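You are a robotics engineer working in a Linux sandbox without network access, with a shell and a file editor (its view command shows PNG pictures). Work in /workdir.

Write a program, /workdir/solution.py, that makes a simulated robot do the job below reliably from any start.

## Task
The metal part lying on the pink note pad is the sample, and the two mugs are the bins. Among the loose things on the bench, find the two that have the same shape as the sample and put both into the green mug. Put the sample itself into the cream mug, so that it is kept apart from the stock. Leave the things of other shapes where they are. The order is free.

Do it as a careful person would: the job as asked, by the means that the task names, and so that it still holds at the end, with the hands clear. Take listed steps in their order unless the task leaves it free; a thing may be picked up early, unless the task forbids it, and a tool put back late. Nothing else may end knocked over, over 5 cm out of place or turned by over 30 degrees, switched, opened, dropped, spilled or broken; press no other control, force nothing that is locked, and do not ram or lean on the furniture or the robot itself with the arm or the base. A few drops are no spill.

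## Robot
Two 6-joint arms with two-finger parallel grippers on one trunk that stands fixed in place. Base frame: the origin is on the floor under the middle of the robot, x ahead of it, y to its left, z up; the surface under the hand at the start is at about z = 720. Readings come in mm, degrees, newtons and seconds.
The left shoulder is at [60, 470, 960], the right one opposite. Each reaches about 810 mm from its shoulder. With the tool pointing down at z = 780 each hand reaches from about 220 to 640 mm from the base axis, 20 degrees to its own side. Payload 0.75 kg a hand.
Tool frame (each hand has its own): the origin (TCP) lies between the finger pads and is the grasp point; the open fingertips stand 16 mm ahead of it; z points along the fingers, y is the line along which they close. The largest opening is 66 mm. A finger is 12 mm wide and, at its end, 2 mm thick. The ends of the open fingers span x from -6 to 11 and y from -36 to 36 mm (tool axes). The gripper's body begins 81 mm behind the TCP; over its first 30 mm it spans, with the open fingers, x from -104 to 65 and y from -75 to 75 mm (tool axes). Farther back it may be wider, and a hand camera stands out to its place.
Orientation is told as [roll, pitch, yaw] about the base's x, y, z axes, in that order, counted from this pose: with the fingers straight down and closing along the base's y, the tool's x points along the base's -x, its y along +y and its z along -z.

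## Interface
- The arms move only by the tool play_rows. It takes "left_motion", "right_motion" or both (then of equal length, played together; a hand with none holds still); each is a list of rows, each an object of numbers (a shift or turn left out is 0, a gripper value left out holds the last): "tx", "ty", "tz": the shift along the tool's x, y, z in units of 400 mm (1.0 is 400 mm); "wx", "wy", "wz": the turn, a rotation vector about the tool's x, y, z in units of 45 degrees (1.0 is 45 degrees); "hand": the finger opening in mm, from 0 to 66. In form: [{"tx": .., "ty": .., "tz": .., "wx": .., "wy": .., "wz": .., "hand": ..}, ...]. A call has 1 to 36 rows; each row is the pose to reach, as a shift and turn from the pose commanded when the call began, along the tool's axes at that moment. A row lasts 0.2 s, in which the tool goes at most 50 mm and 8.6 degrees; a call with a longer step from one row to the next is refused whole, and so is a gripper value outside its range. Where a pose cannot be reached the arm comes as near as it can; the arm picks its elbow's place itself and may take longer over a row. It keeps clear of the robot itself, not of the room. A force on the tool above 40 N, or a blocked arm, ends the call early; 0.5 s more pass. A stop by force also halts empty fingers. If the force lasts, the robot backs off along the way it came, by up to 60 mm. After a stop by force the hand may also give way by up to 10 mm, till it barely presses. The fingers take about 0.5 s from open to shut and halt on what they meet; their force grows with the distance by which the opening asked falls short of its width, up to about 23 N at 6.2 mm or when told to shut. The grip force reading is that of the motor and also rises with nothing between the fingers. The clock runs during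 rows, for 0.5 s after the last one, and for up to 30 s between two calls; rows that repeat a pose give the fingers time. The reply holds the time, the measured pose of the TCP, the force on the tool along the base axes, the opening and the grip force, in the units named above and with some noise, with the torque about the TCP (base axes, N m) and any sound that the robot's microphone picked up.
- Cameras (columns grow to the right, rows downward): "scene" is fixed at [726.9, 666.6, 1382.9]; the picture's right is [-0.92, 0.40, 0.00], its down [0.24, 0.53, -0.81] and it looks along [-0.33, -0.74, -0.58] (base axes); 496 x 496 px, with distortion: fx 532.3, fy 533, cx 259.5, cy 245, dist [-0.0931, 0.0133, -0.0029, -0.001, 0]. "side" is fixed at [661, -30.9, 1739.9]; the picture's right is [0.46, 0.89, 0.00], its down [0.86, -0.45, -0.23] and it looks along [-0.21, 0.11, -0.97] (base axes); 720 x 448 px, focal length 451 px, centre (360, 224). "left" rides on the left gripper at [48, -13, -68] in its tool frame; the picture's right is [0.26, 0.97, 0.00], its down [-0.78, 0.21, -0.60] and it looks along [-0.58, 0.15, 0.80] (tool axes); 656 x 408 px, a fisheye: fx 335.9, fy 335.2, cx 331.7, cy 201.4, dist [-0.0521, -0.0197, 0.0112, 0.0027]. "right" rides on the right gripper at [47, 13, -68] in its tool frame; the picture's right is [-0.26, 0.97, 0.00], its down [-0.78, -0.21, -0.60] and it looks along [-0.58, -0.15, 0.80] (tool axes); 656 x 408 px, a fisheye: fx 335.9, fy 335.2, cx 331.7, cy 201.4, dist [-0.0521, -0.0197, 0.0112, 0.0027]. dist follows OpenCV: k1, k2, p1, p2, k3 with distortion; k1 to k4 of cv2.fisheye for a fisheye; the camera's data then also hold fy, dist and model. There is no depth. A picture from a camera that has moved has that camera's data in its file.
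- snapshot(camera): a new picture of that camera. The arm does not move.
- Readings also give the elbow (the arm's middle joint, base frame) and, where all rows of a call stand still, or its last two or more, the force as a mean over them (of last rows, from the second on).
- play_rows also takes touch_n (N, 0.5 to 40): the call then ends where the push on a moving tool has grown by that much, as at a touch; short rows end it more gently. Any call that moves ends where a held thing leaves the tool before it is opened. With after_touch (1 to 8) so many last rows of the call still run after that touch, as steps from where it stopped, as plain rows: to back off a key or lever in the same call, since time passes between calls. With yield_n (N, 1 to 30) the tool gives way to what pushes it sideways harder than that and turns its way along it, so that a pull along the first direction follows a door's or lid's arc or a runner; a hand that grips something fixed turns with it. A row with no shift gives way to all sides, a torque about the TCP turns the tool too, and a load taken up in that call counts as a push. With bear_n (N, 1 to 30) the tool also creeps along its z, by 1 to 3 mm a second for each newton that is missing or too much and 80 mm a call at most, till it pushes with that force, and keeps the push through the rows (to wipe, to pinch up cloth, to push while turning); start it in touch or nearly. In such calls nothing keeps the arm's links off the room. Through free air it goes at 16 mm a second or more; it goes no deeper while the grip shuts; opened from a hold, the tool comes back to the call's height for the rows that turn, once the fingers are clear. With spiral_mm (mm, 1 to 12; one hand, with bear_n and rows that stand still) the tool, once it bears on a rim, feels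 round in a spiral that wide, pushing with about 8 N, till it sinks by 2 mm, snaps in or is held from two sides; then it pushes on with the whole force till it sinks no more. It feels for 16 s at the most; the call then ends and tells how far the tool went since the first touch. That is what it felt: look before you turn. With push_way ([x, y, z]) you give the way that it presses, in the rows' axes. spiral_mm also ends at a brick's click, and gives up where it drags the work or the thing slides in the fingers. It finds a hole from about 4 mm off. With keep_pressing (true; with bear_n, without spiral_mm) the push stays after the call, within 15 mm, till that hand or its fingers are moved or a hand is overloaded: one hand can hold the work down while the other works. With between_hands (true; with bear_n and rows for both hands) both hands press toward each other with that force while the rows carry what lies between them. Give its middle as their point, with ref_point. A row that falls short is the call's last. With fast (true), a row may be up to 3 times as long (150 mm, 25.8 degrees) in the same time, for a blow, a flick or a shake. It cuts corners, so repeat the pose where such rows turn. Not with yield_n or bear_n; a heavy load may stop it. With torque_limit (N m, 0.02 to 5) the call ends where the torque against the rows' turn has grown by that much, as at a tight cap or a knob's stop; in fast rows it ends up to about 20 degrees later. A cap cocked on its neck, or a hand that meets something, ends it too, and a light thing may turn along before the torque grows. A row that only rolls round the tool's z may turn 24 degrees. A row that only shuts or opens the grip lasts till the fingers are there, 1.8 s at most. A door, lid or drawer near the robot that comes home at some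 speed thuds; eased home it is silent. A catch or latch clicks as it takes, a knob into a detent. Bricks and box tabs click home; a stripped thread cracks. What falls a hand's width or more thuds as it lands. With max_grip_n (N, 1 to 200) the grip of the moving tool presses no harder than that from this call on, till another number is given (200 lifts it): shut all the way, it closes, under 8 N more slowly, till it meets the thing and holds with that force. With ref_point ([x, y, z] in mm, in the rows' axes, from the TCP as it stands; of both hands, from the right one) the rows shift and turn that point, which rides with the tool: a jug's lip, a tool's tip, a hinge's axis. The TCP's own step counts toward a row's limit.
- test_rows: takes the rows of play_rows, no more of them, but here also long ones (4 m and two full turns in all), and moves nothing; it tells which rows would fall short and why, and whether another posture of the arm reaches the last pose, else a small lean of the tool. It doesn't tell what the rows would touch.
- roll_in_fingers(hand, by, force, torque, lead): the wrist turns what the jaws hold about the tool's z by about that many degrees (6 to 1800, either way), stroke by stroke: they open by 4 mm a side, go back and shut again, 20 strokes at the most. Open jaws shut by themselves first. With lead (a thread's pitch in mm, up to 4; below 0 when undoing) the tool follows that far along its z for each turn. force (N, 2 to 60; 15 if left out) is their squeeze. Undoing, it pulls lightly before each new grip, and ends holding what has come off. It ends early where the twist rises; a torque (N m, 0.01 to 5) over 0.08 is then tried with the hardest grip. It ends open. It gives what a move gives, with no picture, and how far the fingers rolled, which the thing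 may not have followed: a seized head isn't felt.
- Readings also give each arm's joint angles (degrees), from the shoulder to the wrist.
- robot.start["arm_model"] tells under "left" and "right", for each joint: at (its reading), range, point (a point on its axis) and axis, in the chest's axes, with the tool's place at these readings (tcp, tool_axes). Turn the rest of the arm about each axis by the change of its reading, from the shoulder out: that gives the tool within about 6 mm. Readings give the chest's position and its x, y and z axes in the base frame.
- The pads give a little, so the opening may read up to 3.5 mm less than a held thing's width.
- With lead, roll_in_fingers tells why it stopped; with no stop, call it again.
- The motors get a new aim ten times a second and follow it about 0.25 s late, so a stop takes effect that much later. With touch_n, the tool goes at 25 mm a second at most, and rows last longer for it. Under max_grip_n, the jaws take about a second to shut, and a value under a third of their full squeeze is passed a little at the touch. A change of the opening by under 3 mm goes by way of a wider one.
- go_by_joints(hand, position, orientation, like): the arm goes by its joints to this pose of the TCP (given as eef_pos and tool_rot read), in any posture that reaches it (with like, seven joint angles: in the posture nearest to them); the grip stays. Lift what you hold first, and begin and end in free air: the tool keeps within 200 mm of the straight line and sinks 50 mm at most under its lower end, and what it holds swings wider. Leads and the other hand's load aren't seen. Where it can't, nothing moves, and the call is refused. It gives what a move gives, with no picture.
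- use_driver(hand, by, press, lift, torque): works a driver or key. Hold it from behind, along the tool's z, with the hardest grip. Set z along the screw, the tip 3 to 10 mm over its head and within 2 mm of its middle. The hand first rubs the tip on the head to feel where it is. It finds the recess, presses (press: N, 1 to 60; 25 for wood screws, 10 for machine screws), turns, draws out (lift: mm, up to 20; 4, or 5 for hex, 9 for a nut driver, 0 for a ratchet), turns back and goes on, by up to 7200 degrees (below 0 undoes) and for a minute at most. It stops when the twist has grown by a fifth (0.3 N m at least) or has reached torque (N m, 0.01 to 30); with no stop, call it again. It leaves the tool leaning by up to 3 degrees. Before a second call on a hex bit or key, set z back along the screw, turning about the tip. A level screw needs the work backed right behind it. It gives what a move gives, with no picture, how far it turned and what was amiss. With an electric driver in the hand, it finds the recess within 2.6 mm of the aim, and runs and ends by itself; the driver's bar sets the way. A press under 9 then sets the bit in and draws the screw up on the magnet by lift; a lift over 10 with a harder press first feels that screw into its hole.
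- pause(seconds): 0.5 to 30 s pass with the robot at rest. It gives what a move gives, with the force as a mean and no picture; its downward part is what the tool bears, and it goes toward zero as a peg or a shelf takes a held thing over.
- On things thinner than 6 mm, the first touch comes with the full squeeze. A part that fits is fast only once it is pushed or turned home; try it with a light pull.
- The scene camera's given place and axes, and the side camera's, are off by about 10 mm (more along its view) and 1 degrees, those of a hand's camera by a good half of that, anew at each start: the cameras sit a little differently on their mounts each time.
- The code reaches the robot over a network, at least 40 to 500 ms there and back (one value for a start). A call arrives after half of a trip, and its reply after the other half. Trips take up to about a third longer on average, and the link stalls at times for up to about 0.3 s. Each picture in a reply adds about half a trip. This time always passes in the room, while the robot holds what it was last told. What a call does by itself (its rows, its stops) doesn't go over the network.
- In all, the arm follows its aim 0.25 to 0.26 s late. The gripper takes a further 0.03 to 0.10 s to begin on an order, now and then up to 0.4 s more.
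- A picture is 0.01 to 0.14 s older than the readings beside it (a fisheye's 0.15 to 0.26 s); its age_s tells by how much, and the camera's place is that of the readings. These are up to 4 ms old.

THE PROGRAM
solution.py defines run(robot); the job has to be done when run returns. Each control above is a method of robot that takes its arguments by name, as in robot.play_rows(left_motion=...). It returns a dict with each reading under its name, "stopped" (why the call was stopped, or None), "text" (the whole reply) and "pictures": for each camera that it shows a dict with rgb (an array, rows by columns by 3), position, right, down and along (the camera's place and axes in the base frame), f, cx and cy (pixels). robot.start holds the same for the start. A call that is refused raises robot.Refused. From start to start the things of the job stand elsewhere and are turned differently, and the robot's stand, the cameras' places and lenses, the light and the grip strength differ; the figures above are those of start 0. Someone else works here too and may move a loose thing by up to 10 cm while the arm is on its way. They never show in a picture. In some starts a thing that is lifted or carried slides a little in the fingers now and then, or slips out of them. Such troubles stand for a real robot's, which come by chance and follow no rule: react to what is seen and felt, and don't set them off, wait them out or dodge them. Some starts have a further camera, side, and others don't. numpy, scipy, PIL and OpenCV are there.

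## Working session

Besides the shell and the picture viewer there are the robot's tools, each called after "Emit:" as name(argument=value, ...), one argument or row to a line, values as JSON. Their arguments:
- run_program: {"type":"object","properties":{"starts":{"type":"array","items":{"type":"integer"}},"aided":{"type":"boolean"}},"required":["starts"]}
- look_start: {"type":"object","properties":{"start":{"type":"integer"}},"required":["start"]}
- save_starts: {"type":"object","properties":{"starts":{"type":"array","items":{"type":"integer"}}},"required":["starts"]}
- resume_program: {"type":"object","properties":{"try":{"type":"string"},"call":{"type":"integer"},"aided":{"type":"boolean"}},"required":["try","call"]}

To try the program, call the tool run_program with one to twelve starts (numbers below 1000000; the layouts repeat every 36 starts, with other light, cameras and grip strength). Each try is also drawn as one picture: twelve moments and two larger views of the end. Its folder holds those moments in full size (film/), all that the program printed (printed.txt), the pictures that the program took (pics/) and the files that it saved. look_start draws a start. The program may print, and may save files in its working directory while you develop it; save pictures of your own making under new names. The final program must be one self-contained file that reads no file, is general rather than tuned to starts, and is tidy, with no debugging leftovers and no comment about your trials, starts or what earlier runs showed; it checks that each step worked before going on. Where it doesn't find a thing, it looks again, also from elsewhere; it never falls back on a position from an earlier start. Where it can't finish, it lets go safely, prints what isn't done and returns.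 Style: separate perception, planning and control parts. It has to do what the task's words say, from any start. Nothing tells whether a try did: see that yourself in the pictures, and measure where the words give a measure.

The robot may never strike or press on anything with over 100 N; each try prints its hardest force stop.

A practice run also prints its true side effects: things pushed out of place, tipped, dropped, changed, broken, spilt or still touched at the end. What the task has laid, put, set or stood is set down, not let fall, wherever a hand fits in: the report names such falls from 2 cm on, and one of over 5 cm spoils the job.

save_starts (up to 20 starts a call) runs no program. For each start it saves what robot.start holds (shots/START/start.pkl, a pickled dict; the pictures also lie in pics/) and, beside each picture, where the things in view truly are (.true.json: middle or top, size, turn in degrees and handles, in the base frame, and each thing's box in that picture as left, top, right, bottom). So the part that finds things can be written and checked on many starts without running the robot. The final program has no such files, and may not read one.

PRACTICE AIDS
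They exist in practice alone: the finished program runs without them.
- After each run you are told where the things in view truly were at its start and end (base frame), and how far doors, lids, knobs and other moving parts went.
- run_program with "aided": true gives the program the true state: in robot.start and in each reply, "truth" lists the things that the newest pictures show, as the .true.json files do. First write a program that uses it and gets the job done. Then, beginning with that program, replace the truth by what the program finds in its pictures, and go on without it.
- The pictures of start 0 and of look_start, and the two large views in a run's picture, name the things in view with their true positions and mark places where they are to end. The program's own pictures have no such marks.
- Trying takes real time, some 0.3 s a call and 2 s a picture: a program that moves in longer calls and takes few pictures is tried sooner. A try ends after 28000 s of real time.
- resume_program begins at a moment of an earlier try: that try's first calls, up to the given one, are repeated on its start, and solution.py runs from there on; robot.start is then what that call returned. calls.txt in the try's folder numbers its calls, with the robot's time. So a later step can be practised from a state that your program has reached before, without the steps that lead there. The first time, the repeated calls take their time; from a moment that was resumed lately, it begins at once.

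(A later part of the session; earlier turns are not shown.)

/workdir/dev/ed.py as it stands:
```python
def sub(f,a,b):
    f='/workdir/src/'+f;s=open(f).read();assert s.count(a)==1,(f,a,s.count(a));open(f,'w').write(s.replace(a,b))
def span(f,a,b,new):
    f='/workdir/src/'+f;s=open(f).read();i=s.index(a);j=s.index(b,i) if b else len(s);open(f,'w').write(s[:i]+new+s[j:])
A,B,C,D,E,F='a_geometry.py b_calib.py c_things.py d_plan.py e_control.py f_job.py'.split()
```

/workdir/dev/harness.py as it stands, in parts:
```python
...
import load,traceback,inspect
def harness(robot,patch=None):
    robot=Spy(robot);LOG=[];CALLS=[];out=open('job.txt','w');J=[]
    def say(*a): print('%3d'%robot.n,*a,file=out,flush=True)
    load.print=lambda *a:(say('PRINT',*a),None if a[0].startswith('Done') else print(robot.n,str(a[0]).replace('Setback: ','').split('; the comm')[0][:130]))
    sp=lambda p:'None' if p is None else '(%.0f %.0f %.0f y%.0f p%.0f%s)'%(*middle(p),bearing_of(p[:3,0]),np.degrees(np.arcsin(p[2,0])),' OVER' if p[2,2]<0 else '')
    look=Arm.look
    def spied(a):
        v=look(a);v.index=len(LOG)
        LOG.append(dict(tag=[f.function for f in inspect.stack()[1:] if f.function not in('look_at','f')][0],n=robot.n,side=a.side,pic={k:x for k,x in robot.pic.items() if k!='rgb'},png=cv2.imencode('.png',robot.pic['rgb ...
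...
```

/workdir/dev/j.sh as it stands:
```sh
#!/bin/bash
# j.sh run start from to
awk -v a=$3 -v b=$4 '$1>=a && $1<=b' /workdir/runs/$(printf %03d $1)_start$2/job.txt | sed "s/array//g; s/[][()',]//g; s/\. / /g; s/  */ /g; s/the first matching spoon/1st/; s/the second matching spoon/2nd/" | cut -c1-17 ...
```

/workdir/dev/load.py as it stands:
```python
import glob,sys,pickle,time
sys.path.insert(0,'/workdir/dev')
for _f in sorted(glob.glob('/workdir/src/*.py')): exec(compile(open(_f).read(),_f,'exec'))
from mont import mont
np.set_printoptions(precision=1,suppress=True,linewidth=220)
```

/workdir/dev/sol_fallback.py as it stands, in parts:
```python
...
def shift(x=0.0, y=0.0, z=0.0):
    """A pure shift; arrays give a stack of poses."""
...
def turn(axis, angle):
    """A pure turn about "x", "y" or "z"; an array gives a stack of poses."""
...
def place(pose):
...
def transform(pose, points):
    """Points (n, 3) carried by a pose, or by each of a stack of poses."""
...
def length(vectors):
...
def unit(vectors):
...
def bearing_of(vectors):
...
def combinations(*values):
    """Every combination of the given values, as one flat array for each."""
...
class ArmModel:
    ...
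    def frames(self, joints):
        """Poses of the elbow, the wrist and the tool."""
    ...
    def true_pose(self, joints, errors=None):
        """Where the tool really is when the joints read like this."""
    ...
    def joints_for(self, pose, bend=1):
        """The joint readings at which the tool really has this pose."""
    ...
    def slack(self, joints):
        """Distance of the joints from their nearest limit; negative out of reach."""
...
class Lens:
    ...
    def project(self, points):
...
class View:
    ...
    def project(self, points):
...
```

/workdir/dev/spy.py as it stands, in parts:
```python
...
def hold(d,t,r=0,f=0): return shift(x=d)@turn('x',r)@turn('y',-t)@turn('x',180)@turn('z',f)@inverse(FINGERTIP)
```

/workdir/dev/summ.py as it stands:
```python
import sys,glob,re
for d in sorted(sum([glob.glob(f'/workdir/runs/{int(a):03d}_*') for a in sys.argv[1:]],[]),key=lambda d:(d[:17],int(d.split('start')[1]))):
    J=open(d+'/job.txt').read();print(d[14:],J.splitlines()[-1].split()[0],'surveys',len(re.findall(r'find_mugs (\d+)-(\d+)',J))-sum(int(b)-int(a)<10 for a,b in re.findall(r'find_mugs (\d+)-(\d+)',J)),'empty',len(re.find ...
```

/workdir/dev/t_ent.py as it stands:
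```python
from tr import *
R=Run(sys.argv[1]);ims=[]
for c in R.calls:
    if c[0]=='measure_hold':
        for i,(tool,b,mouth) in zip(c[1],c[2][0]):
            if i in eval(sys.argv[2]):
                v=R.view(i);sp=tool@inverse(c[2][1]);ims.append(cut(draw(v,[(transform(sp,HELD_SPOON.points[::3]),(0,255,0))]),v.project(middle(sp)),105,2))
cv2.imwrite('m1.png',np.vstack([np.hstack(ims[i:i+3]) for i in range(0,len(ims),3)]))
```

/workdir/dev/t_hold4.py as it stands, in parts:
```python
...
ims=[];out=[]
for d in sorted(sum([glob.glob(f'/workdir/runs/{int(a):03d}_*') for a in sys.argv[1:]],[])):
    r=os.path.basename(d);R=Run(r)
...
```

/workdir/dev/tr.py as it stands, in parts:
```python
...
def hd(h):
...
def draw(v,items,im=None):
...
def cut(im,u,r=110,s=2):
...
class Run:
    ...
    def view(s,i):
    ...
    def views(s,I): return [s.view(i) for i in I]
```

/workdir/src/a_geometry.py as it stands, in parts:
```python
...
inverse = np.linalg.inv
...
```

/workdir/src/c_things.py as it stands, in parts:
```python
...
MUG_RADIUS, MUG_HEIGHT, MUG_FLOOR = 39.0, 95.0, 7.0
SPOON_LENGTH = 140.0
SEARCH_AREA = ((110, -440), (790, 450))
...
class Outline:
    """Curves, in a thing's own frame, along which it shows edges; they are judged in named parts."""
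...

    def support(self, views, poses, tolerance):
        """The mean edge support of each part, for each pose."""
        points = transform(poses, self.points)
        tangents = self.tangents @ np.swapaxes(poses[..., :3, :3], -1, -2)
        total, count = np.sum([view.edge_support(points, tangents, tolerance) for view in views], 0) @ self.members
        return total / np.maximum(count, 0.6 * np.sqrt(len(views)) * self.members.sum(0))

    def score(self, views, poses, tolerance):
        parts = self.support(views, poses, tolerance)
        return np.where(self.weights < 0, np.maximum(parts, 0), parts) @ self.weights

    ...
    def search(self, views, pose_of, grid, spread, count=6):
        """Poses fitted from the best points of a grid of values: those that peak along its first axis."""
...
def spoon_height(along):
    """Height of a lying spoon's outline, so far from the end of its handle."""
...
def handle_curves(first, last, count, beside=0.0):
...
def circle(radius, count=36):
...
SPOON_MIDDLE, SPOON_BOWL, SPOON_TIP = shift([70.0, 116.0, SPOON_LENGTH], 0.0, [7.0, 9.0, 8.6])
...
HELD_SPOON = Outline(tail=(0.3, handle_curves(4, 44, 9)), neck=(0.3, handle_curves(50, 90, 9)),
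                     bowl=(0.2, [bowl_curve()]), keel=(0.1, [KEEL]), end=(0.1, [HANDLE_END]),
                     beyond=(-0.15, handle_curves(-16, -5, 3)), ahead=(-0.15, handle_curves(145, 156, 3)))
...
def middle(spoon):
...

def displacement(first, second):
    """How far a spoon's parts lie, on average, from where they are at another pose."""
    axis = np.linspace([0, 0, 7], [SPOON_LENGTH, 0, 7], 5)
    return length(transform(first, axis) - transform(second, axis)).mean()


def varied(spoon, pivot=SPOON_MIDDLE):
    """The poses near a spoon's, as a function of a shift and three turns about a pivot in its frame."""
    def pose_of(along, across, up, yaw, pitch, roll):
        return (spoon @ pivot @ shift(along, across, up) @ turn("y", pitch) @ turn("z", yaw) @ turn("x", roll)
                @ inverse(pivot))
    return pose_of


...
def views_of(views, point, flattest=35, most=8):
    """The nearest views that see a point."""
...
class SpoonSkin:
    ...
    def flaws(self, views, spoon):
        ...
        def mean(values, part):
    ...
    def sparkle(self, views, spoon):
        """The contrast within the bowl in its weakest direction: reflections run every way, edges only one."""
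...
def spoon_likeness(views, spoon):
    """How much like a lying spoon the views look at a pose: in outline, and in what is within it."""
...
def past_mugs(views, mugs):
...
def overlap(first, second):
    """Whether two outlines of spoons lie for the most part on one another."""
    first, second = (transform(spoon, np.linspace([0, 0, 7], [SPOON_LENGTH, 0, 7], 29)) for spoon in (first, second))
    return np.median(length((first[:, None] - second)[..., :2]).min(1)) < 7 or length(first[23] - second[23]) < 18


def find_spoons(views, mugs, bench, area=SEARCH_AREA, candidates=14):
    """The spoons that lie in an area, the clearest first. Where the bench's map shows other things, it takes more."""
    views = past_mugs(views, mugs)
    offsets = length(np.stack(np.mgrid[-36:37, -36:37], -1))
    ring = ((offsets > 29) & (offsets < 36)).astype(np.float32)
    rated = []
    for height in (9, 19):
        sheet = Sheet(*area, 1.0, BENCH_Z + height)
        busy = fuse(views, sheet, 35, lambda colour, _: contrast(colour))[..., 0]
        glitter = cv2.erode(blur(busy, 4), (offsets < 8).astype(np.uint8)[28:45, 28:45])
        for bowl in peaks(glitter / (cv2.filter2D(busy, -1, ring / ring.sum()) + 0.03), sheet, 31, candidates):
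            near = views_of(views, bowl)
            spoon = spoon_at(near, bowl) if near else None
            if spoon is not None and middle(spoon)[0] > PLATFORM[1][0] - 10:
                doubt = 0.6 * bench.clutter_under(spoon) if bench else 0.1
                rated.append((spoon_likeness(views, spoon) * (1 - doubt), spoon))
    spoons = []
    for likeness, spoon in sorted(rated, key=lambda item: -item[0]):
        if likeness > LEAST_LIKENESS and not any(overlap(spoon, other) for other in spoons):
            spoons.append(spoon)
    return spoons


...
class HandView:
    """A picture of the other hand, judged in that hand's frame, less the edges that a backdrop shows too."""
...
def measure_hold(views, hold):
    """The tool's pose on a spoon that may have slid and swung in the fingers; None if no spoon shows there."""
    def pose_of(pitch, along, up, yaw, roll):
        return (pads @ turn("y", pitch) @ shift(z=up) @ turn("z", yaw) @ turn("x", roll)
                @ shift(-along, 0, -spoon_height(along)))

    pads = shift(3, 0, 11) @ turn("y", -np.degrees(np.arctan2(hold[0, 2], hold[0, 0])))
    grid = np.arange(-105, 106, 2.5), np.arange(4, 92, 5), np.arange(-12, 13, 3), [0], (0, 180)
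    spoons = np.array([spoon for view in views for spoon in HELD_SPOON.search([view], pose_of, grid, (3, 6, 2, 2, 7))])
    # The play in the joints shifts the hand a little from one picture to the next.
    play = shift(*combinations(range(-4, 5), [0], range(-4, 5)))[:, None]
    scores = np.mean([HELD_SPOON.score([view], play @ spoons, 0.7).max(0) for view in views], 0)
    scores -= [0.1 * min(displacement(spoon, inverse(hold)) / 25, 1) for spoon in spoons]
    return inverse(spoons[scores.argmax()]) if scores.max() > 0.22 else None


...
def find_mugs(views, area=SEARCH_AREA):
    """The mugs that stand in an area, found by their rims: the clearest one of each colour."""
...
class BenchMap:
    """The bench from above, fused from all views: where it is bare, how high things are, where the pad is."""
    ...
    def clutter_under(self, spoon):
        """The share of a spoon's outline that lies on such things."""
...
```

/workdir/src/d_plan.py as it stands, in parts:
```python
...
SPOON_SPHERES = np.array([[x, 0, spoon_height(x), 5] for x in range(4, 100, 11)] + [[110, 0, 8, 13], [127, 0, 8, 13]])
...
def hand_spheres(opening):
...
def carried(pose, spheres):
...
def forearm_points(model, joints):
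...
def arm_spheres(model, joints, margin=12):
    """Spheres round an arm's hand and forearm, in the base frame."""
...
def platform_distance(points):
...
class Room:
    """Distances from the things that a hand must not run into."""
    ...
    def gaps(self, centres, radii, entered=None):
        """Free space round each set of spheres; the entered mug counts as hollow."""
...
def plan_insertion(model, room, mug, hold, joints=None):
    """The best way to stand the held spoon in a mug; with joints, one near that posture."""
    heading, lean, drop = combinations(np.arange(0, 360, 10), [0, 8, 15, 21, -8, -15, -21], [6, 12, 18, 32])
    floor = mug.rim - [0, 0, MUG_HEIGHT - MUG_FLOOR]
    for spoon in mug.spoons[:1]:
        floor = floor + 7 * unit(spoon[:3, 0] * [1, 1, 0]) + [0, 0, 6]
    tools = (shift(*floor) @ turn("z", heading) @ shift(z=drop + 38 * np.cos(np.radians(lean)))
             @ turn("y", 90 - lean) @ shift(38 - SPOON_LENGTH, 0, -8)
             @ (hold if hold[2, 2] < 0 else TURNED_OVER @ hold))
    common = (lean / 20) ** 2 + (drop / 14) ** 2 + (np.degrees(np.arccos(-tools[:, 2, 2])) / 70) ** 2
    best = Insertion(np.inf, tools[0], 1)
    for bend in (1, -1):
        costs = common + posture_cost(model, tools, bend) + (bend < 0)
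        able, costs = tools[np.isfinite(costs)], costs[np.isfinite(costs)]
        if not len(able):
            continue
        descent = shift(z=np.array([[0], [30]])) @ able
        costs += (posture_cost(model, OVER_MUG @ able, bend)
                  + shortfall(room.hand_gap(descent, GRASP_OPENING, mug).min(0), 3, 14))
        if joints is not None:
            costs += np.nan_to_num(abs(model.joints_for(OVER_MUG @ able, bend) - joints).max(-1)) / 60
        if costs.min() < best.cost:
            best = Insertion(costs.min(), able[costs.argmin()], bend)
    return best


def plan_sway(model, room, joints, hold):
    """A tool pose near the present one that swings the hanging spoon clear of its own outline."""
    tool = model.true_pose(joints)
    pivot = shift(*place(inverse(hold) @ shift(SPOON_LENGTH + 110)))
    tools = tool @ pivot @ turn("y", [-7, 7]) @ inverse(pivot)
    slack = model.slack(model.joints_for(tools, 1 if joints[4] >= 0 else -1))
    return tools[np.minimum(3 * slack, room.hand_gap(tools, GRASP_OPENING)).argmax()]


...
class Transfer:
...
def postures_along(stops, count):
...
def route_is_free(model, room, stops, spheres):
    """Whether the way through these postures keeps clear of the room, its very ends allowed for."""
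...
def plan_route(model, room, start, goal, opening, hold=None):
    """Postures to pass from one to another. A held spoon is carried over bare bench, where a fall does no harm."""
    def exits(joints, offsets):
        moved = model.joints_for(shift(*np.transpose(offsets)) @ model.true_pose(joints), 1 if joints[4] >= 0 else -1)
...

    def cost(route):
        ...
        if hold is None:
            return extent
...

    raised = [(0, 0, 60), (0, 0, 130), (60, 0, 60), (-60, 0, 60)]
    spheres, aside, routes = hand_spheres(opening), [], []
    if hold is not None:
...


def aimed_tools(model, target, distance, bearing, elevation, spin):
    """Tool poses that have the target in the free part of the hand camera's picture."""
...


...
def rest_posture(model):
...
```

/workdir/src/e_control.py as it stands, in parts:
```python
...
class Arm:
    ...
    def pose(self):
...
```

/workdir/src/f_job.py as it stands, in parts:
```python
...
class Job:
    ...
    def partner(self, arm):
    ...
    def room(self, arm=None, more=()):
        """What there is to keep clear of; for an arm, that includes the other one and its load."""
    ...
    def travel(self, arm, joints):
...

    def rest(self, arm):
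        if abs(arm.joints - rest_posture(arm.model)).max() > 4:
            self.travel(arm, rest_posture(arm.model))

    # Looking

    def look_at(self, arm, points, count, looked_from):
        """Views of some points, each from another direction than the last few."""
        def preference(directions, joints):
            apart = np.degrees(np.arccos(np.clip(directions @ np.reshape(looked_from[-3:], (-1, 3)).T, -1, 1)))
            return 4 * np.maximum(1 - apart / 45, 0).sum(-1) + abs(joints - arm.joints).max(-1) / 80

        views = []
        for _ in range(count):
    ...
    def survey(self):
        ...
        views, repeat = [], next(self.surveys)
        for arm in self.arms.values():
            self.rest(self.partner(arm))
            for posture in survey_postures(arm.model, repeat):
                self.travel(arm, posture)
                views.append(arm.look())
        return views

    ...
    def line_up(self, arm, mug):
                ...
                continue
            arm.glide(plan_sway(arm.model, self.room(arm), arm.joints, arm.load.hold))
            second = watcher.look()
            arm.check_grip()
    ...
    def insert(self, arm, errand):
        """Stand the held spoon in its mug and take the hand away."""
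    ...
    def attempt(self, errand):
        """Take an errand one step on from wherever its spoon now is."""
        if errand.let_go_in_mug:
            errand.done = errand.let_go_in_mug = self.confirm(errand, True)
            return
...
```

View /workdir/dev/m1.png

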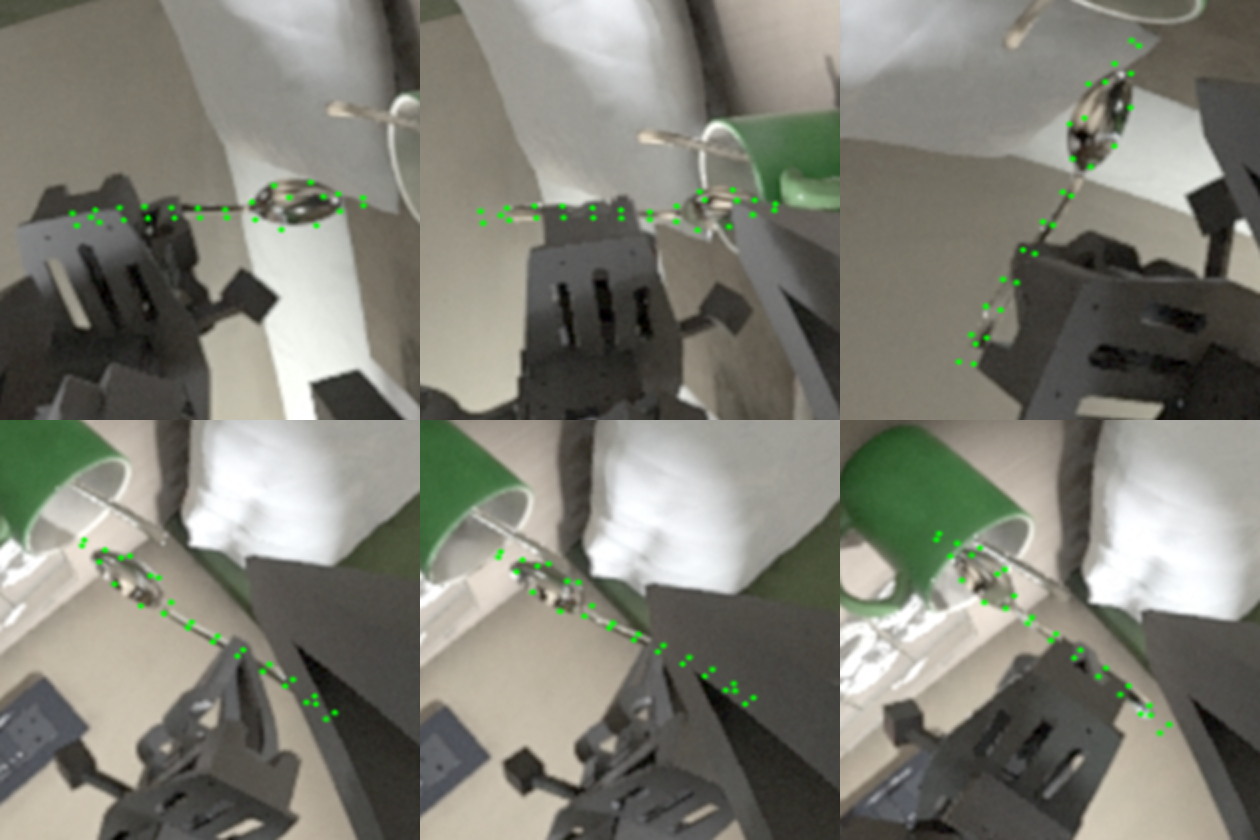

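```bash
cd /workdir/dev; cat > t_vis.py <<'E'
from tr import *
def mh(views,hold):
    def pose_of(pitch, along, up, yaw, roll):
        return (pads @ turn("y", pitch) @ shift(z=up) @ turn("z", yaw) @ turn("x", roll) @ shift(-along, 0, -spoon_height(along)))
    pads = shift(3, 0, 11) @ turn("y", -np.degrees(np.arctan2(hold[0, 2], hold[0, 0])))
    grid = np.arange(-105, 106, 2.5), np.arange(4, 92, 5), np.arange(-12, 13, 3), [0], (0, 180)
    spoons = np.array([spoon for view in views for spoon in HELD_SPOON.search([view], pose_of, grid, (3, 6, 2, 2, 7))])
    play = shift(*combinations(range(-4, 5), [0], range(-4, 5)))[:, None]
    scores = np.mean([HELD_SPOON.score([view], play @ spoons, 0.7).max(0) for view in views], 0)
    D=np.array([displacement(s,inverse(hold)) for s in spoons]);scores-=0.1*np.minimum(D/25,1)
    b=scores.argmax();far=np.array([displacement(s,spoons[b])>12 for s in spoons])
    return spoons[b],scores[b],D[b],scores[far].max() if far.any() else 0
class All:
    def __init__(s,v): s.v=v
    def edge_support(s,*a): seen=s.v.edge_support(*a)[1];return seen*1.,seen
rows=[]
for d in sorted(sum([glob.glob(f'/workdir/runs/{int(a):03d}_*') for a in sys.argv[1:]],[])):
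    R=Run(d[14:])
    for c in R.calls:
        if c[0]=='measure_hold':
            V=[HandView(R.view(i),tool,6.2,R.view(b),mouth) for i,(tool,b,mouth) in zip(c[1],c[2][0])]
            p,s,D,f=mh(V,c[2][1]);sh=HELD_SPOON.support([All(v) for v in V[:1]],inverse(c[2][1]),.7)[:5]@HELD_SPOON.weights[:5]
            rows.append((s,d[14:],c[1],'score %.2f share %.2f ratio %.2f moved %.0f rival %.2f'%(s,sh,s/sh,D,f)))
print(len(rows))
for r in sorted(rows)[:18]: print(*r[1:])
print('rivals',sorted([r[3].split()[-1] for r in rows])[-8:])
E
python t_vis.py 21 19
python - <<'E'
from tr import *
R=Run('21_116');V=R.views(range(18));mugs=find_mugs(V);sp=find_spoons(V,mugs.values(),None);B=BenchMap(past_mugs(V,mugs.values()),sp)
c=[c for c in R.calls if c[0]=='measure_hold'][-1];tool=shift(z=50)@c[2][0][0][0];L,M=R.M['left'],R.M['right']
jl=L.joints_for(tool);j=R.L[67]['joints'];room=Room(B,mugs.values(),[arm_spheres(L,jl)]);S=hand_spheres(66)
pickle.dump((room,M,j),open('dead.pkl','wb'))
print(jl,j,tool[:3,2],place(L.frames(jl)[1]));C=transform(M.true_pose(j),S[:,:3]);print(room.gaps(C,S[:,3]),room.gaps(forearm_points(M,j),45),plan_route(M,room,j,rest_posture(M),66))
E
```

```text
65
021_start116 [49] score 0.05 share 0.15 ratio 0.33 moved 68 rival 0.03
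021_start113 [44] score 0.10 share 0.66 ratio 0.15 moved 52 rival 0.08
021_start116 [67] score 0.13 share 0.30 ratio 0.44 moved 29 rival 0.10
021_start116 [53, 54] score 0.19 share 0.41 ratio 0.45 moved 2 rival 0.17
021_start116 [52] score 0.19 share 0.37 ratio 0.51 moved 4 rival 0.08
021_start113 [42, 43] score 0.23 share 0.60 ratio 0.38 moved 8 rival 0.15
021_start116 [32] score 0.23 share 0.57 ratio 0.40 moved 9 rival 0.12
021_start113 [47] score 0.28 share 0.58 ratio 0.48 moved 1 rival 0.17
019_start109 [41] score 0.29 share 0.98 ratio 0.30 moved 6 rival 0.28
021_start116 [50, 51] score 0.30 share 0.47 ratio 0.63 moved 7 rival 0.19
021_start116 [30, 31] score 0.30 share 0.52 ratio 0.57 moved 3 rival 0.15
021_start116 [65, 66] score 0.30 share 0.60 ratio 0.51 moved 5 rival 0.12
021_start113 [32] score 0.31 share 1.00 ratio 0.31 moved 1 rival 0.21
021_start115 [30, 31] score 0.35 share 1.00 ratio 0.35 moved 3 rival 0.16
021_start115 [41] score 0.35 share 1.00 ratio 0.35 moved 5 rival 0.21
021_start117 [42, 43] score 0.35 share 1.00 ratio 0.35 moved 2 rival 0.15
021_start112 [23] score 0.37 share 1.00 ratio 0.37 moved 4 rival -0.02
021_start117 [44] score 0.38 share 1.00 ratio 0.38 moved 7 rival 0.23
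rivals ['0.30', '0.32', '0.32', '0.34', '0.36', '0.38', '0.38', '0.38']
[ -52.6   39.8   80.2   65.7  101.7 -129.9] [ 87.3  41.7  68.6 -65.5  52.8 120.9] [ 0.5  0.8 -0.3] [ 362.    74.3 1002.1]
37.78273334685187 166.65722596678768 None
```

```bash
cd /workdir/dev; python t_ent.py 21_113 42,44,47; python - <<'E'
from tr import *
room,M,j=pickle.load(open('dead.pkl','rb'));S=hand_spheres(66);goal=rest_posture(M);print(goal)
path=postures_along([j,goal],13);C=transform(M.true_pose(path),S[:,:3]);print(place(M.true_pose(path))[::3].round().tolist());print(room.gaps(C,S[:,3]),(platform_distance(C)-S[:,3]).min(-1))
for o in [(0,0,60),(0,0,130),(60,0,60),(-60,0,60),(0,-70,0),(0,-70,60)]:
    q=M.joints_for(shift(*o)@M.true_pose(j));print(o,M.slack(q),room.gaps(transform(M.true_pose(q),S[:,:3]),S[:,3]))
E
```

```text
[  0.4 -16.5 103.7  -1.8  95.5  -3.9]
[[229.0, 142.0, 933.0], [404.0, -30.0, 987.0], [460.0, -228.0, 1026.0], [419.0, -385.0, 1056.0], [330.0, -470.0, 1080.0]]
[ 37.8  -5.4 -44.6 -13.3  51.7 117.7 178.8 235.9 288.1 316.6 301.2 286.6 275. ] [ 79.7 114.3 156.6 200.3 238.1 268.1 290.4 305.7 315.5 316.6 301.2 286.6 275. ]
(0, 0, 60) 32.048928635498875 18.806479417358005
(0, 0, 130) 31.912990253844242 -13.071501578483137
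(60, 0, 60) 30.527384421965003 -26.763445847892
(-60, 0, 60) 31.965521313204647 68.28814901414316
(0, -70, 0) 40.9087784424232 68.92016974402497
(0, -70, 60) 45.959841947842904 41.08157997100814
```

View /workdir/dev/m1.png

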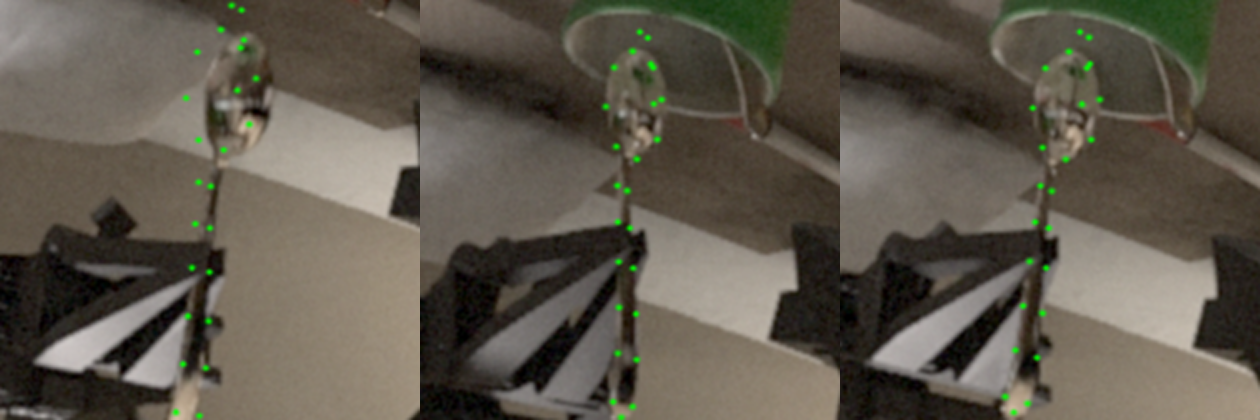

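```bash
cd /workdir/dev; python - <<'E'
from ed import *
# insertion that can be watched from the side
sub(D,'''    """The best way to stand the held spoon in a mug; with joints, one near that posture."""''',
'''    """The best way to stand the held spoon in a mug, side-on to the other arm; with joints, one near that posture."""''')
sub(D,'''    common = (lean / 20) ** 2 + (drop / 14) ** 2 + (np.degrees(np.arccos(-tools[:, 2, 2])) / 70) ** 2
''','''    from_watcher = unit((mug.rim - model.shoulder * [1, -1, 1]) * [1, 1, 0])
    common = ((lean / 20) ** 2 + (drop / 14) ** 2 + (np.degrees(np.arccos(-tools[:, 2, 2])) / 70) ** 2
              + 4 * (tools[:, :3, 2] @ from_watcher) ** 4)
''')
span(D,"def plan_sway","    slack = model.slack(model.joints_for(tools, 1 if",'''def plan_sway(model, room, joints, hold, camera):
    """A tool pose near the present one that swings the hanging spoon clear of its own outline in a camera."""
    tool = model.true_pose(joints)
    below = place(tool @ inverse(hold) @ shift(SPOON_LENGTH + 110))
    pivot = shift(*below) @ turn("z", bearing_of(place(camera) - below))
    tools = pivot @ turn("x", [-7, 7]) @ inverse(pivot) @ tool
''')
sub(F,"arm.joints, arm.load.hold))\n            second","arm.joints, arm.load.hold, first.pose))\n            second")
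span(D,"    raised = [(0, 0, 60)","def aimed_tools",'''    def routes(start_offsets, goal_offsets):
        for first, last in itertools.product(exits(start, start_offsets), exits(goal, goal_offsets)):
            halfway = (([start] + first)[-1] + (last + [goal])[0]) / 2
            bypasses = [halfway + [0, -rise, fold, 0, 0, 0] for rise, fold in ((8, 0), (16, 0), (28, 0), (30, 25))]
            for between in [[]] + [[stop] for stop in bypasses if model.slack(stop) > 1]:
                yield first + between + last + [goal]

    raised = [(0, 0, 60), (0, 0, 130), (60, 0, 60), (-60, 0, 60)]
    aside = raised + [*circle(70, 8), *circle(150, 8)]
    wide = aside + [*circle(240, 8) + [0, 0, 40]]
    spheres = hand_spheres(opening)
    if hold is not None:
        spheres = np.vstack([spheres, carried(inverse(hold), SPOON_SPHERES)])
    for offsets in (raised if hold is None else aside, raised), (wide, raised), (raised, wide):
        for route in sorted(routes(*offsets), key=cost):
            if route_is_free(model, room, [start] + route, spheres):
                return route
    return None


''')
span(F,"    def rest(self, arm):","    # Looking",'''    def rest(self, arm):
        """Bring an arm out of the way; if it finds no way, the other one goes first."""
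        def park(*arms):
            for each in arms:
                if abs(each.joints - rest_posture(each.model)).max() > 4:
                    self.travel(each, rest_posture(each.model))

        try:
            park(arm)
        except Setback:
            park(self.partner(arm), arm)

''')
sub(C,'''    return inverse(spoons[scores.argmax()]) if scores.max() > 0.22 else None
''','''    least = 0.22 * max(HELD_SPOON.share_seen(views, inverse(hold)), 0.6)
    return inverse(spoons[scores.argmax()]) if scores.max() > least else None
''')
span(C,"    def support(self, views, poses","    def score(",'''    def sums(self, views, poses, tolerance):
        """For each pose and part: the summed edge support, and the number of points seen."""
        points = transform(poses, self.points)
        tangents = self.tangents @ np.swapaxes(poses[..., :3, :3], -1, -2)
        return np.sum([view.edge_support(points, tangents, tolerance) for view in views], 0) @ self.members

    def support(self, views, poses, tolerance):
        """The mean edge support of each part, for each pose."""
        total, count = self.sums(views, poses, tolerance)
        return total / np.maximum(count, 0.6 * np.sqrt(len(views)) * self.members.sum(0))

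    def share_seen(self, views, pose):
        return self.sums(views, pose, 1.0)[1] / self.members.sum(0) @ np.maximum(self.weights, 0) / len(views)

''')
E
python - <<'E'
from tr import *
room,M,j=pickle.load(open('dead.pkl','rb'));t=time.time();r=plan_route(M,room,j,rest_posture(M),66);print(place(M.true_pose(np.array(r))).round().tolist(),time.time()-t)
for run in '21_116','21_113','21_110','21_117','21_115':
    R=Run(run);V=R.views(range(18));mugs=[c for c in R.calls if c[0]=='find_mugs'][0][3];B=BenchMap(past_mugs(V,mugs.values()),[]);last=None
    for c in R.calls:
        if c[0]=='standing_spoons': mugs[c[2][0].colour].spoons=c[3]
        if c[0]=='measure_hold' and len(c[1])==2:
            w=R.L[c[1][0]]['side'];M=R.M['left' if w=='right' else 'right'];tool=c[2][0][0][0];mug=min(mugs.values(),key=lambda m:length(m.rim-place(tool)))
            u=unit((mug.rim-R.M[w].shoulder)*[1,1,0]);I=plan_insertion(M,Room(B,mugs.values()),mug,c[2][1]);d=unit(place(R.view(c[1][0]).pose)-place(tool))@tool[:3,:3]
            print(run,c[1],hd(c[2][1]),'view',d,'old %.2f new %.2f cost %.1f bend %d drop %.0f'%(tool[:3,2]@u,I.tool[:3,2]@u,I.cost,I.bend,place(I.tool@inverse(c[2][1])@SPOON_TIP)[2]-mug.rim[2]+88))
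E
```

```text
[[229.0, -98.0, 973.0], [330.0, -470.0, 1080.0]] 0.34473609924316406
21_116 [21, 22] d46 z1.1 t10 r2  view [-0.3  0.8  0.5] old -0.66 new -0.27 cost 2.1 bend 1 drop 12
21_116 [30, 31] d47 z0.6 t0 r-0  view [ 0.2 -0.6 -0.8] old 0.96 new -0.49 cost 3.7 bend 1 drop 18
21_116 [47, 48] d46 z2.1 t-4 r3  view [ 0.3 -0.5 -0.8] old 0.95 new 0.56 cost 4.2 bend 1 drop 18
21_116 [50, 51] d49 z3.5 t-2 r0  view [ 0.2 -0.6 -0.7] old 0.98 new 0.60 cost 4.1 bend 1 drop 18
21_116 [53, 54] d44 z4.5 t-7 r1  view [ 0.1 -0.7 -0.7] old 0.99 new 0.60 cost 4.0 bend 1 drop 18
21_116 [65, 66] d48 z1.1 t10 r-2  view [ 0.2  0.8 -0.6] old 0.89 new 0.48 cost 2.0 bend 1 drop 12
21_113 [21, 22] d46 z2.0 t9 r3  view [-0.2  0.9  0.4] old -0.54 new -0.11 cost 2.1 bend 1 drop 12
21_113 [30, 31] d50 z-1.0 t11 r-1  view [-0.3 -0.8  0.5] old -0.85 new 0.28 cost 2.4 bend 1 drop 12
21_113 [42, 43] d50 z0.5 t11 r2  view [-0.3  0.5  0.8] old -0.87 new 0.25 cost 2.0 bend 1 drop 18
21_113 [45, 46] d56 z1.9 t16 r-4  view [-0.3  0.6  0.7] old -0.84 new 0.34 cost 1.9 bend 1 drop 18
21_110 [21, 22] d46 z2.2 t18 r1  view [-0.2  0.9  0.4] old -0.78 new -0.31 cost 1.2 bend 1 drop 6
21_110 [61, 62] d47 z-0.1 t11 r-4  view [ 0.2  0.8 -0.6] old 0.92 new 0.34 cost 1.6 bend 1 drop 12
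21_117 [21, 22] d45 z7.4 t14 r4  view [-0.1  1.   0.2] old -0.27 new 0.49 cost 1.9 bend 1 drop 6
21_117 [33, 34] d46 z-0.5 t4 r1  view [ 0.1 -1.  -0.1] old 0.90 new 0.36 cost 2.9 bend 1 drop 12
21_117 [42, 43] d49 z0.7 t11 r1  view [ 0.1 -1.   0.1] old -0.58 new 0.19 cost 1.7 bend 1 drop 12
21_115 [21, 22] d48 z1.8 t9 r-1  view [-0.2  0.8  0.6] old -0.40 new -0.40 cost 2.4 bend 1 drop 12
21_115 [30, 31] d47 z1.2 t10 r4  view [ 0.1 -1.  -0.1] old 0.72 new 0.37 cost 2.2 bend 1 drop 12
21_115 [39, 40] d46 z2.2 t5 r5  view [ 0.1 -1.  -0.2] old 0.83 new -0.30 cost 2.2 bend 1 drop 12
```

```bash
cd /workdir/dev; python - <<'E'
from ed import *
sub(F,'''        if errand.let_go_in_mug:
            errand.done =''','''        for arm in self.arms.values():
            if arm.load:
                self.insert(arm, arm.load.errand)
        if errand.let_go_in_mug:
            errand.done =''')
E
python summ.py 21; ./j.sh 21 110 116 185 | cut -c1-130;  ./j.sh 21 115 150 310 | grep -v "bring_over\|land\|mug_has\|measure" | cut -c1-130
```

```text
021_start110 287 surveys 2 empty 1 mugmoved 0 stand [1, 1, 2] done 3
021_start111 270 surveys 1 empty 0 mugmoved 0 stand [1, 1, 2] done 3
021_start112 223 surveys 1 empty 0 mugmoved 0 stand [1, 1, 1] done 3
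021_start113 247 surveys 1 empty 0 mugmoved 0 stand [1, 1, 2] done 3
021_start114 227 surveys 1 empty 0 mugmoved 0 stand [1, 1, 1] done 3
021_start115 306 surveys 2 empty 3 mugmoved 0 stand [1, 1, 1, 2] done 3
021_start116 334 surveys 1 empty 1 mugmoved 1 stand [1, 0, 1] done 2
021_start117 231 surveys 1 empty 0 mugmoved 0 stand [1, 1, 2] done 3
118 land -0.1 -0.3 0.7 721.0 -2.1 0.2 9.3
122 PRINT Setback: the left arm stopped: stopped left hand: the held thing left the tool; the commanded pose is now the measured o
124 release -0.3 0.4 0.4
125 plan 1st NONE
131 find_spoons 30-31 
138 find_spoons 32-33 
154 find_mugs 33-35 cream 563 -32 818 21 green 499 116 817 207
154 standing_spoons 33-35 519 120 792 y-166 p-57 OVER 57 69 55 -14 -10.
154 find_spoons 33-35 350 -28 728 y-158 p-00.72
154 plan 2nd 4.7 l d47 z1.1 t5 r6 
160 find_spoons 36-37 351 -27 727 y-158 p-00.46
165 spoon_below 38-38 350 -28 727 y-158 p-0 35 7 4 -2 1.
186 release -5.8 10.1 5.2
201 find_mugs 42-44 cream 566 -38 815 27 green 499 115 817 207
201 standing_spoons 42-44 516 118 792 y-168 p-6252 47 63 -4 1.
201 find_spoons 42-44 598 -6 731 y-28 p-8 OVER0.36
207 find_spoons 45-46 
214 find_spoons 47-48 594 -6 723 y-28 p-20.36
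214 plan 2nd NONE
223 find_spoons 49-50 
230 find_spoons 51-52 
290 find_mugs 53-70 cream 562 -35 819 21 green 499 116 817 204
290 find_spoons 53-70 
304 find_mugs 71-73 cream 565 -37 817 21 green 499 116 816 204
304 standing_spoons 71-73 518 120 794 y-164 p-65 57 54 78 -14 1 512 115 787 y179 p-49 OVER51 65 52 -0 13.
304 find_spoons 71-73 
306 PRINT Done: the sample into the cream mug.
306 PRINT Done: 1st into the green mug.
306 PRINT Done: 2nd into the green mug.
```

```bash
cd /workdir/dev; python - <<'E'
from tr import *
R=Run('21_115');ims=[];V=R.views(range(18));mugs=find_mugs(V);B=BenchMap(past_mugs(V,mugs.values()),find_spoons(V,mugs.values(),None))
for c in R.calls:
    if c[0]=='find_spoons' and c[1][0] in(42,47):
        p=c[3][0];W=past_mugs(R.views(c[1]),c[2][0]);U=views_of(W,place(p@SPOON_BOWL));print(len(U),B.clutter_under(p),100*LYING_SPOON.support(U,p,.8),SPOON_SKIN.flaws(U,p),SPOON_SKIN.sparkle(U,p),LYING_SPOON.share_seen(U,p))
        ims+=[cut(draw(v,[(transform(p,LYING_SPOON.points[:52:3]),(0,255,0))]),v.project(middle(p)),80,2) for v in W]
cv2.imwrite('m1.png',np.hstack(ims))
E
```

```text
1 0.23076923076923078 [23.5 75.  -1.  -0.9 -0.9] 0.41157766494799986 0.06114566094714215 0.4772727272727273
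1 0.23076923076923078 [28.1 80.3 -2.5  0.5  0.1] 0.2748435636488583 0.052482022953846026 0.7106060606060607
```

View /workdir/dev/m1.png

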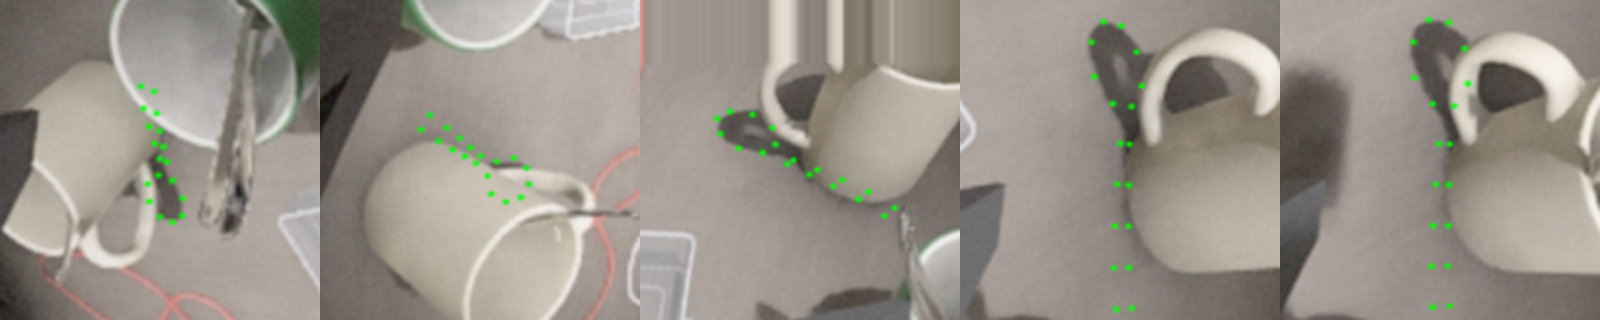

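```bash
cd /workdir/dev; cat > t_sides.py <<'E'
from tr import *
a,b=handle_curves(4,88,15);O=Outline(l=(1,[a]),r=(1,[b]),t=(1,handle_curves(4,44,8)),n=(1,handle_curves(48,88,8)))
T,Fa=[],[]
for d in sorted(sum([glob.glob(f'/workdir/runs/{int(a):03d}_*') for a in sys.argv[1:]],[])):
    R=Run(d[14:])
    for c in R.calls:
        if c[0]=='find_spoons' and len(c[3]):
            W=past_mugs(R.views(c[1]),c[2][0]);tr=[t['centre'] for i in c[1] for t in R.L[i]['truth'] or [] if t['name']=='teaspoon']
            for p in c[3]:
                U=views_of(W,place(p@SPOON_BOWL))
                if not U: continue
                s=O.support(U,p,.8);row=[spoon_likeness(W,p),min(s[:2]),min(s[2:]),len(U)/100,min(length((transform(p,SPOON_SPHERES[:,:3])-m.rim)[:,:2]).min() for m in c[2][0])/100]
                (T if min([length(middle(p)-t) for t in tr]+[99])<25 else Fa).append((row,d[14:],c[1][0]))
A=np.array([t[0] for t in T]);print(len(A));print((100*np.percentile(A,[0,1,3,10,50],0)).round())
for r in sorted(T,key=lambda r:r[0][1])[:5]: print('T',(100*np.array(r[0])).round(),*r[1:])
for r in Fa: print('F',(100*np.array(r[0])).round(),*r[1:])
E
python t_sides.py 14 15 16 17 19 21
```

```text
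400
[[ 16.   6.   0.   1.  53.]
 [ 21.  15.   0.   1.  65.]
 [ 27.  30.  14.   1.  85.]
 [ 35.  45.  41.   1. 106.]
 [ 50.  65.  64.   2. 167.]]
T [ 27.   6.   0.   1. 171.] 016_start22 50
T [ 16.   7.  22.   6. 184.] 016_start22 0
T [ 20.  12.   0.   2. 225.] 021_start110 27
T [25. 14.  0.  1. 86.] 017_start32 36
T [ 31.  15.   0.   2. 190.] 015_start21 39
F [26. 23.  6.  1. 61.] 014_start18 30
F [ 35.  64.  66.   1. 310.] 014_start24 18
F [ 41.  33.  36.   1. 224.] 015_start10 24
F [20. 45. 52.  1. 98.] 015_start12 39
F [26. 21. 16.  1. 47.] 015_start13 39
F [ 22.  75.  47.   1. 106.] 015_start13 64
F [23. 20. 17.  1. 49.] 015_start13 98
F [42. 31. 19.  1. 95.] 015_start21 24
F [ 33.  54.  46.   1. 248.] 016_start20 18
F [27. 32. 10.  1. 66.] 016_start22 0
F [ 28.  24.  35.   1. 104.] 016_start26 33
F [ 34.  41.   2.   1. 266.] 017_start29 18
F [ 42.  53.  52.   2. 144.] 017_start31 24
F [ 54.  46.  44.   1. 283.] 019_start109 18
F [ 31.  34.  29.   1. 135.] 019_start33 54
F [ 62.  63.  59.   1. 209.] 021_start110 52
F [36. 21.  1.  1. 41.] 021_start115 42
F [36. 14.  9.  1. 40.] 021_start115 47
```

```bash
cd /workdir/dev; python - <<'E'
from ed import *
sub(C,'''                doubt = 0.6 * bench.clutter_under(spoon) if bench else 0.1
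                rated.append((spoon_likeness(views, spoon) * (1 - doubt), spoon))
''','''                rated.append((spoon_likeness(views, spoon) * (1 - doubt(spoon, mugs, bench)), spoon))
''')
sub(C,'''def find_spoons(views, mugs, bench, area=SEARCH_AREA, candidates=14):
    """The spoons that lie in an area, the clearest first. Where the bench's map shows other things, it takes more."""
''','''def doubt(spoon, mugs, bench):
    """How apt other things at this place, or a mug's foot and shadow, are to pass for a spoon."""
    if any(length((centre_line(spoon) - mug.rim)[:, :2]).min() < MUG_RADIUS + 10 for mug in mugs):
        return 0.5
    return 0.6 * bench.clutter_under(spoon) if bench else 0.1


def find_spoons(views, mugs, bench, area=SEARCH_AREA, candidates=14):
    """The spoons that lie in an area, the clearest first."""
''')
sub(C,'''    first, second = (transform(spoon, np.linspace([0, 0, 7], [SPOON_LENGTH, 0, 7], 29)) for spoon in (first, second))
''','''    first, second = centre_line(first), centre_line(second)
''')
span(C,"def displacement(","def varied",'''def centre_line(spoon):
    return transform(spoon, np.linspace([0, 0, 7], [SPOON_LENGTH, 0, 7], 29))


def displacement(first, second):
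    """How far a spoon's parts lie, on average, from where they are at another pose."""
    return length(centre_line(first) - centre_line(second)).mean()


''')
E
python -c "import tr"; sed -i 's/None if a\[0\].startswith(.Done.) else print(/None if a[0].startswith("Done") or (robot.n,a[0]) in SEEN or SEEN.add((robot.n,a[0])) else print(/; s/^def harness/SEEN=set()\ndef harness/' harness.py; grep -c SEEN harness.py
```

```text
2
```

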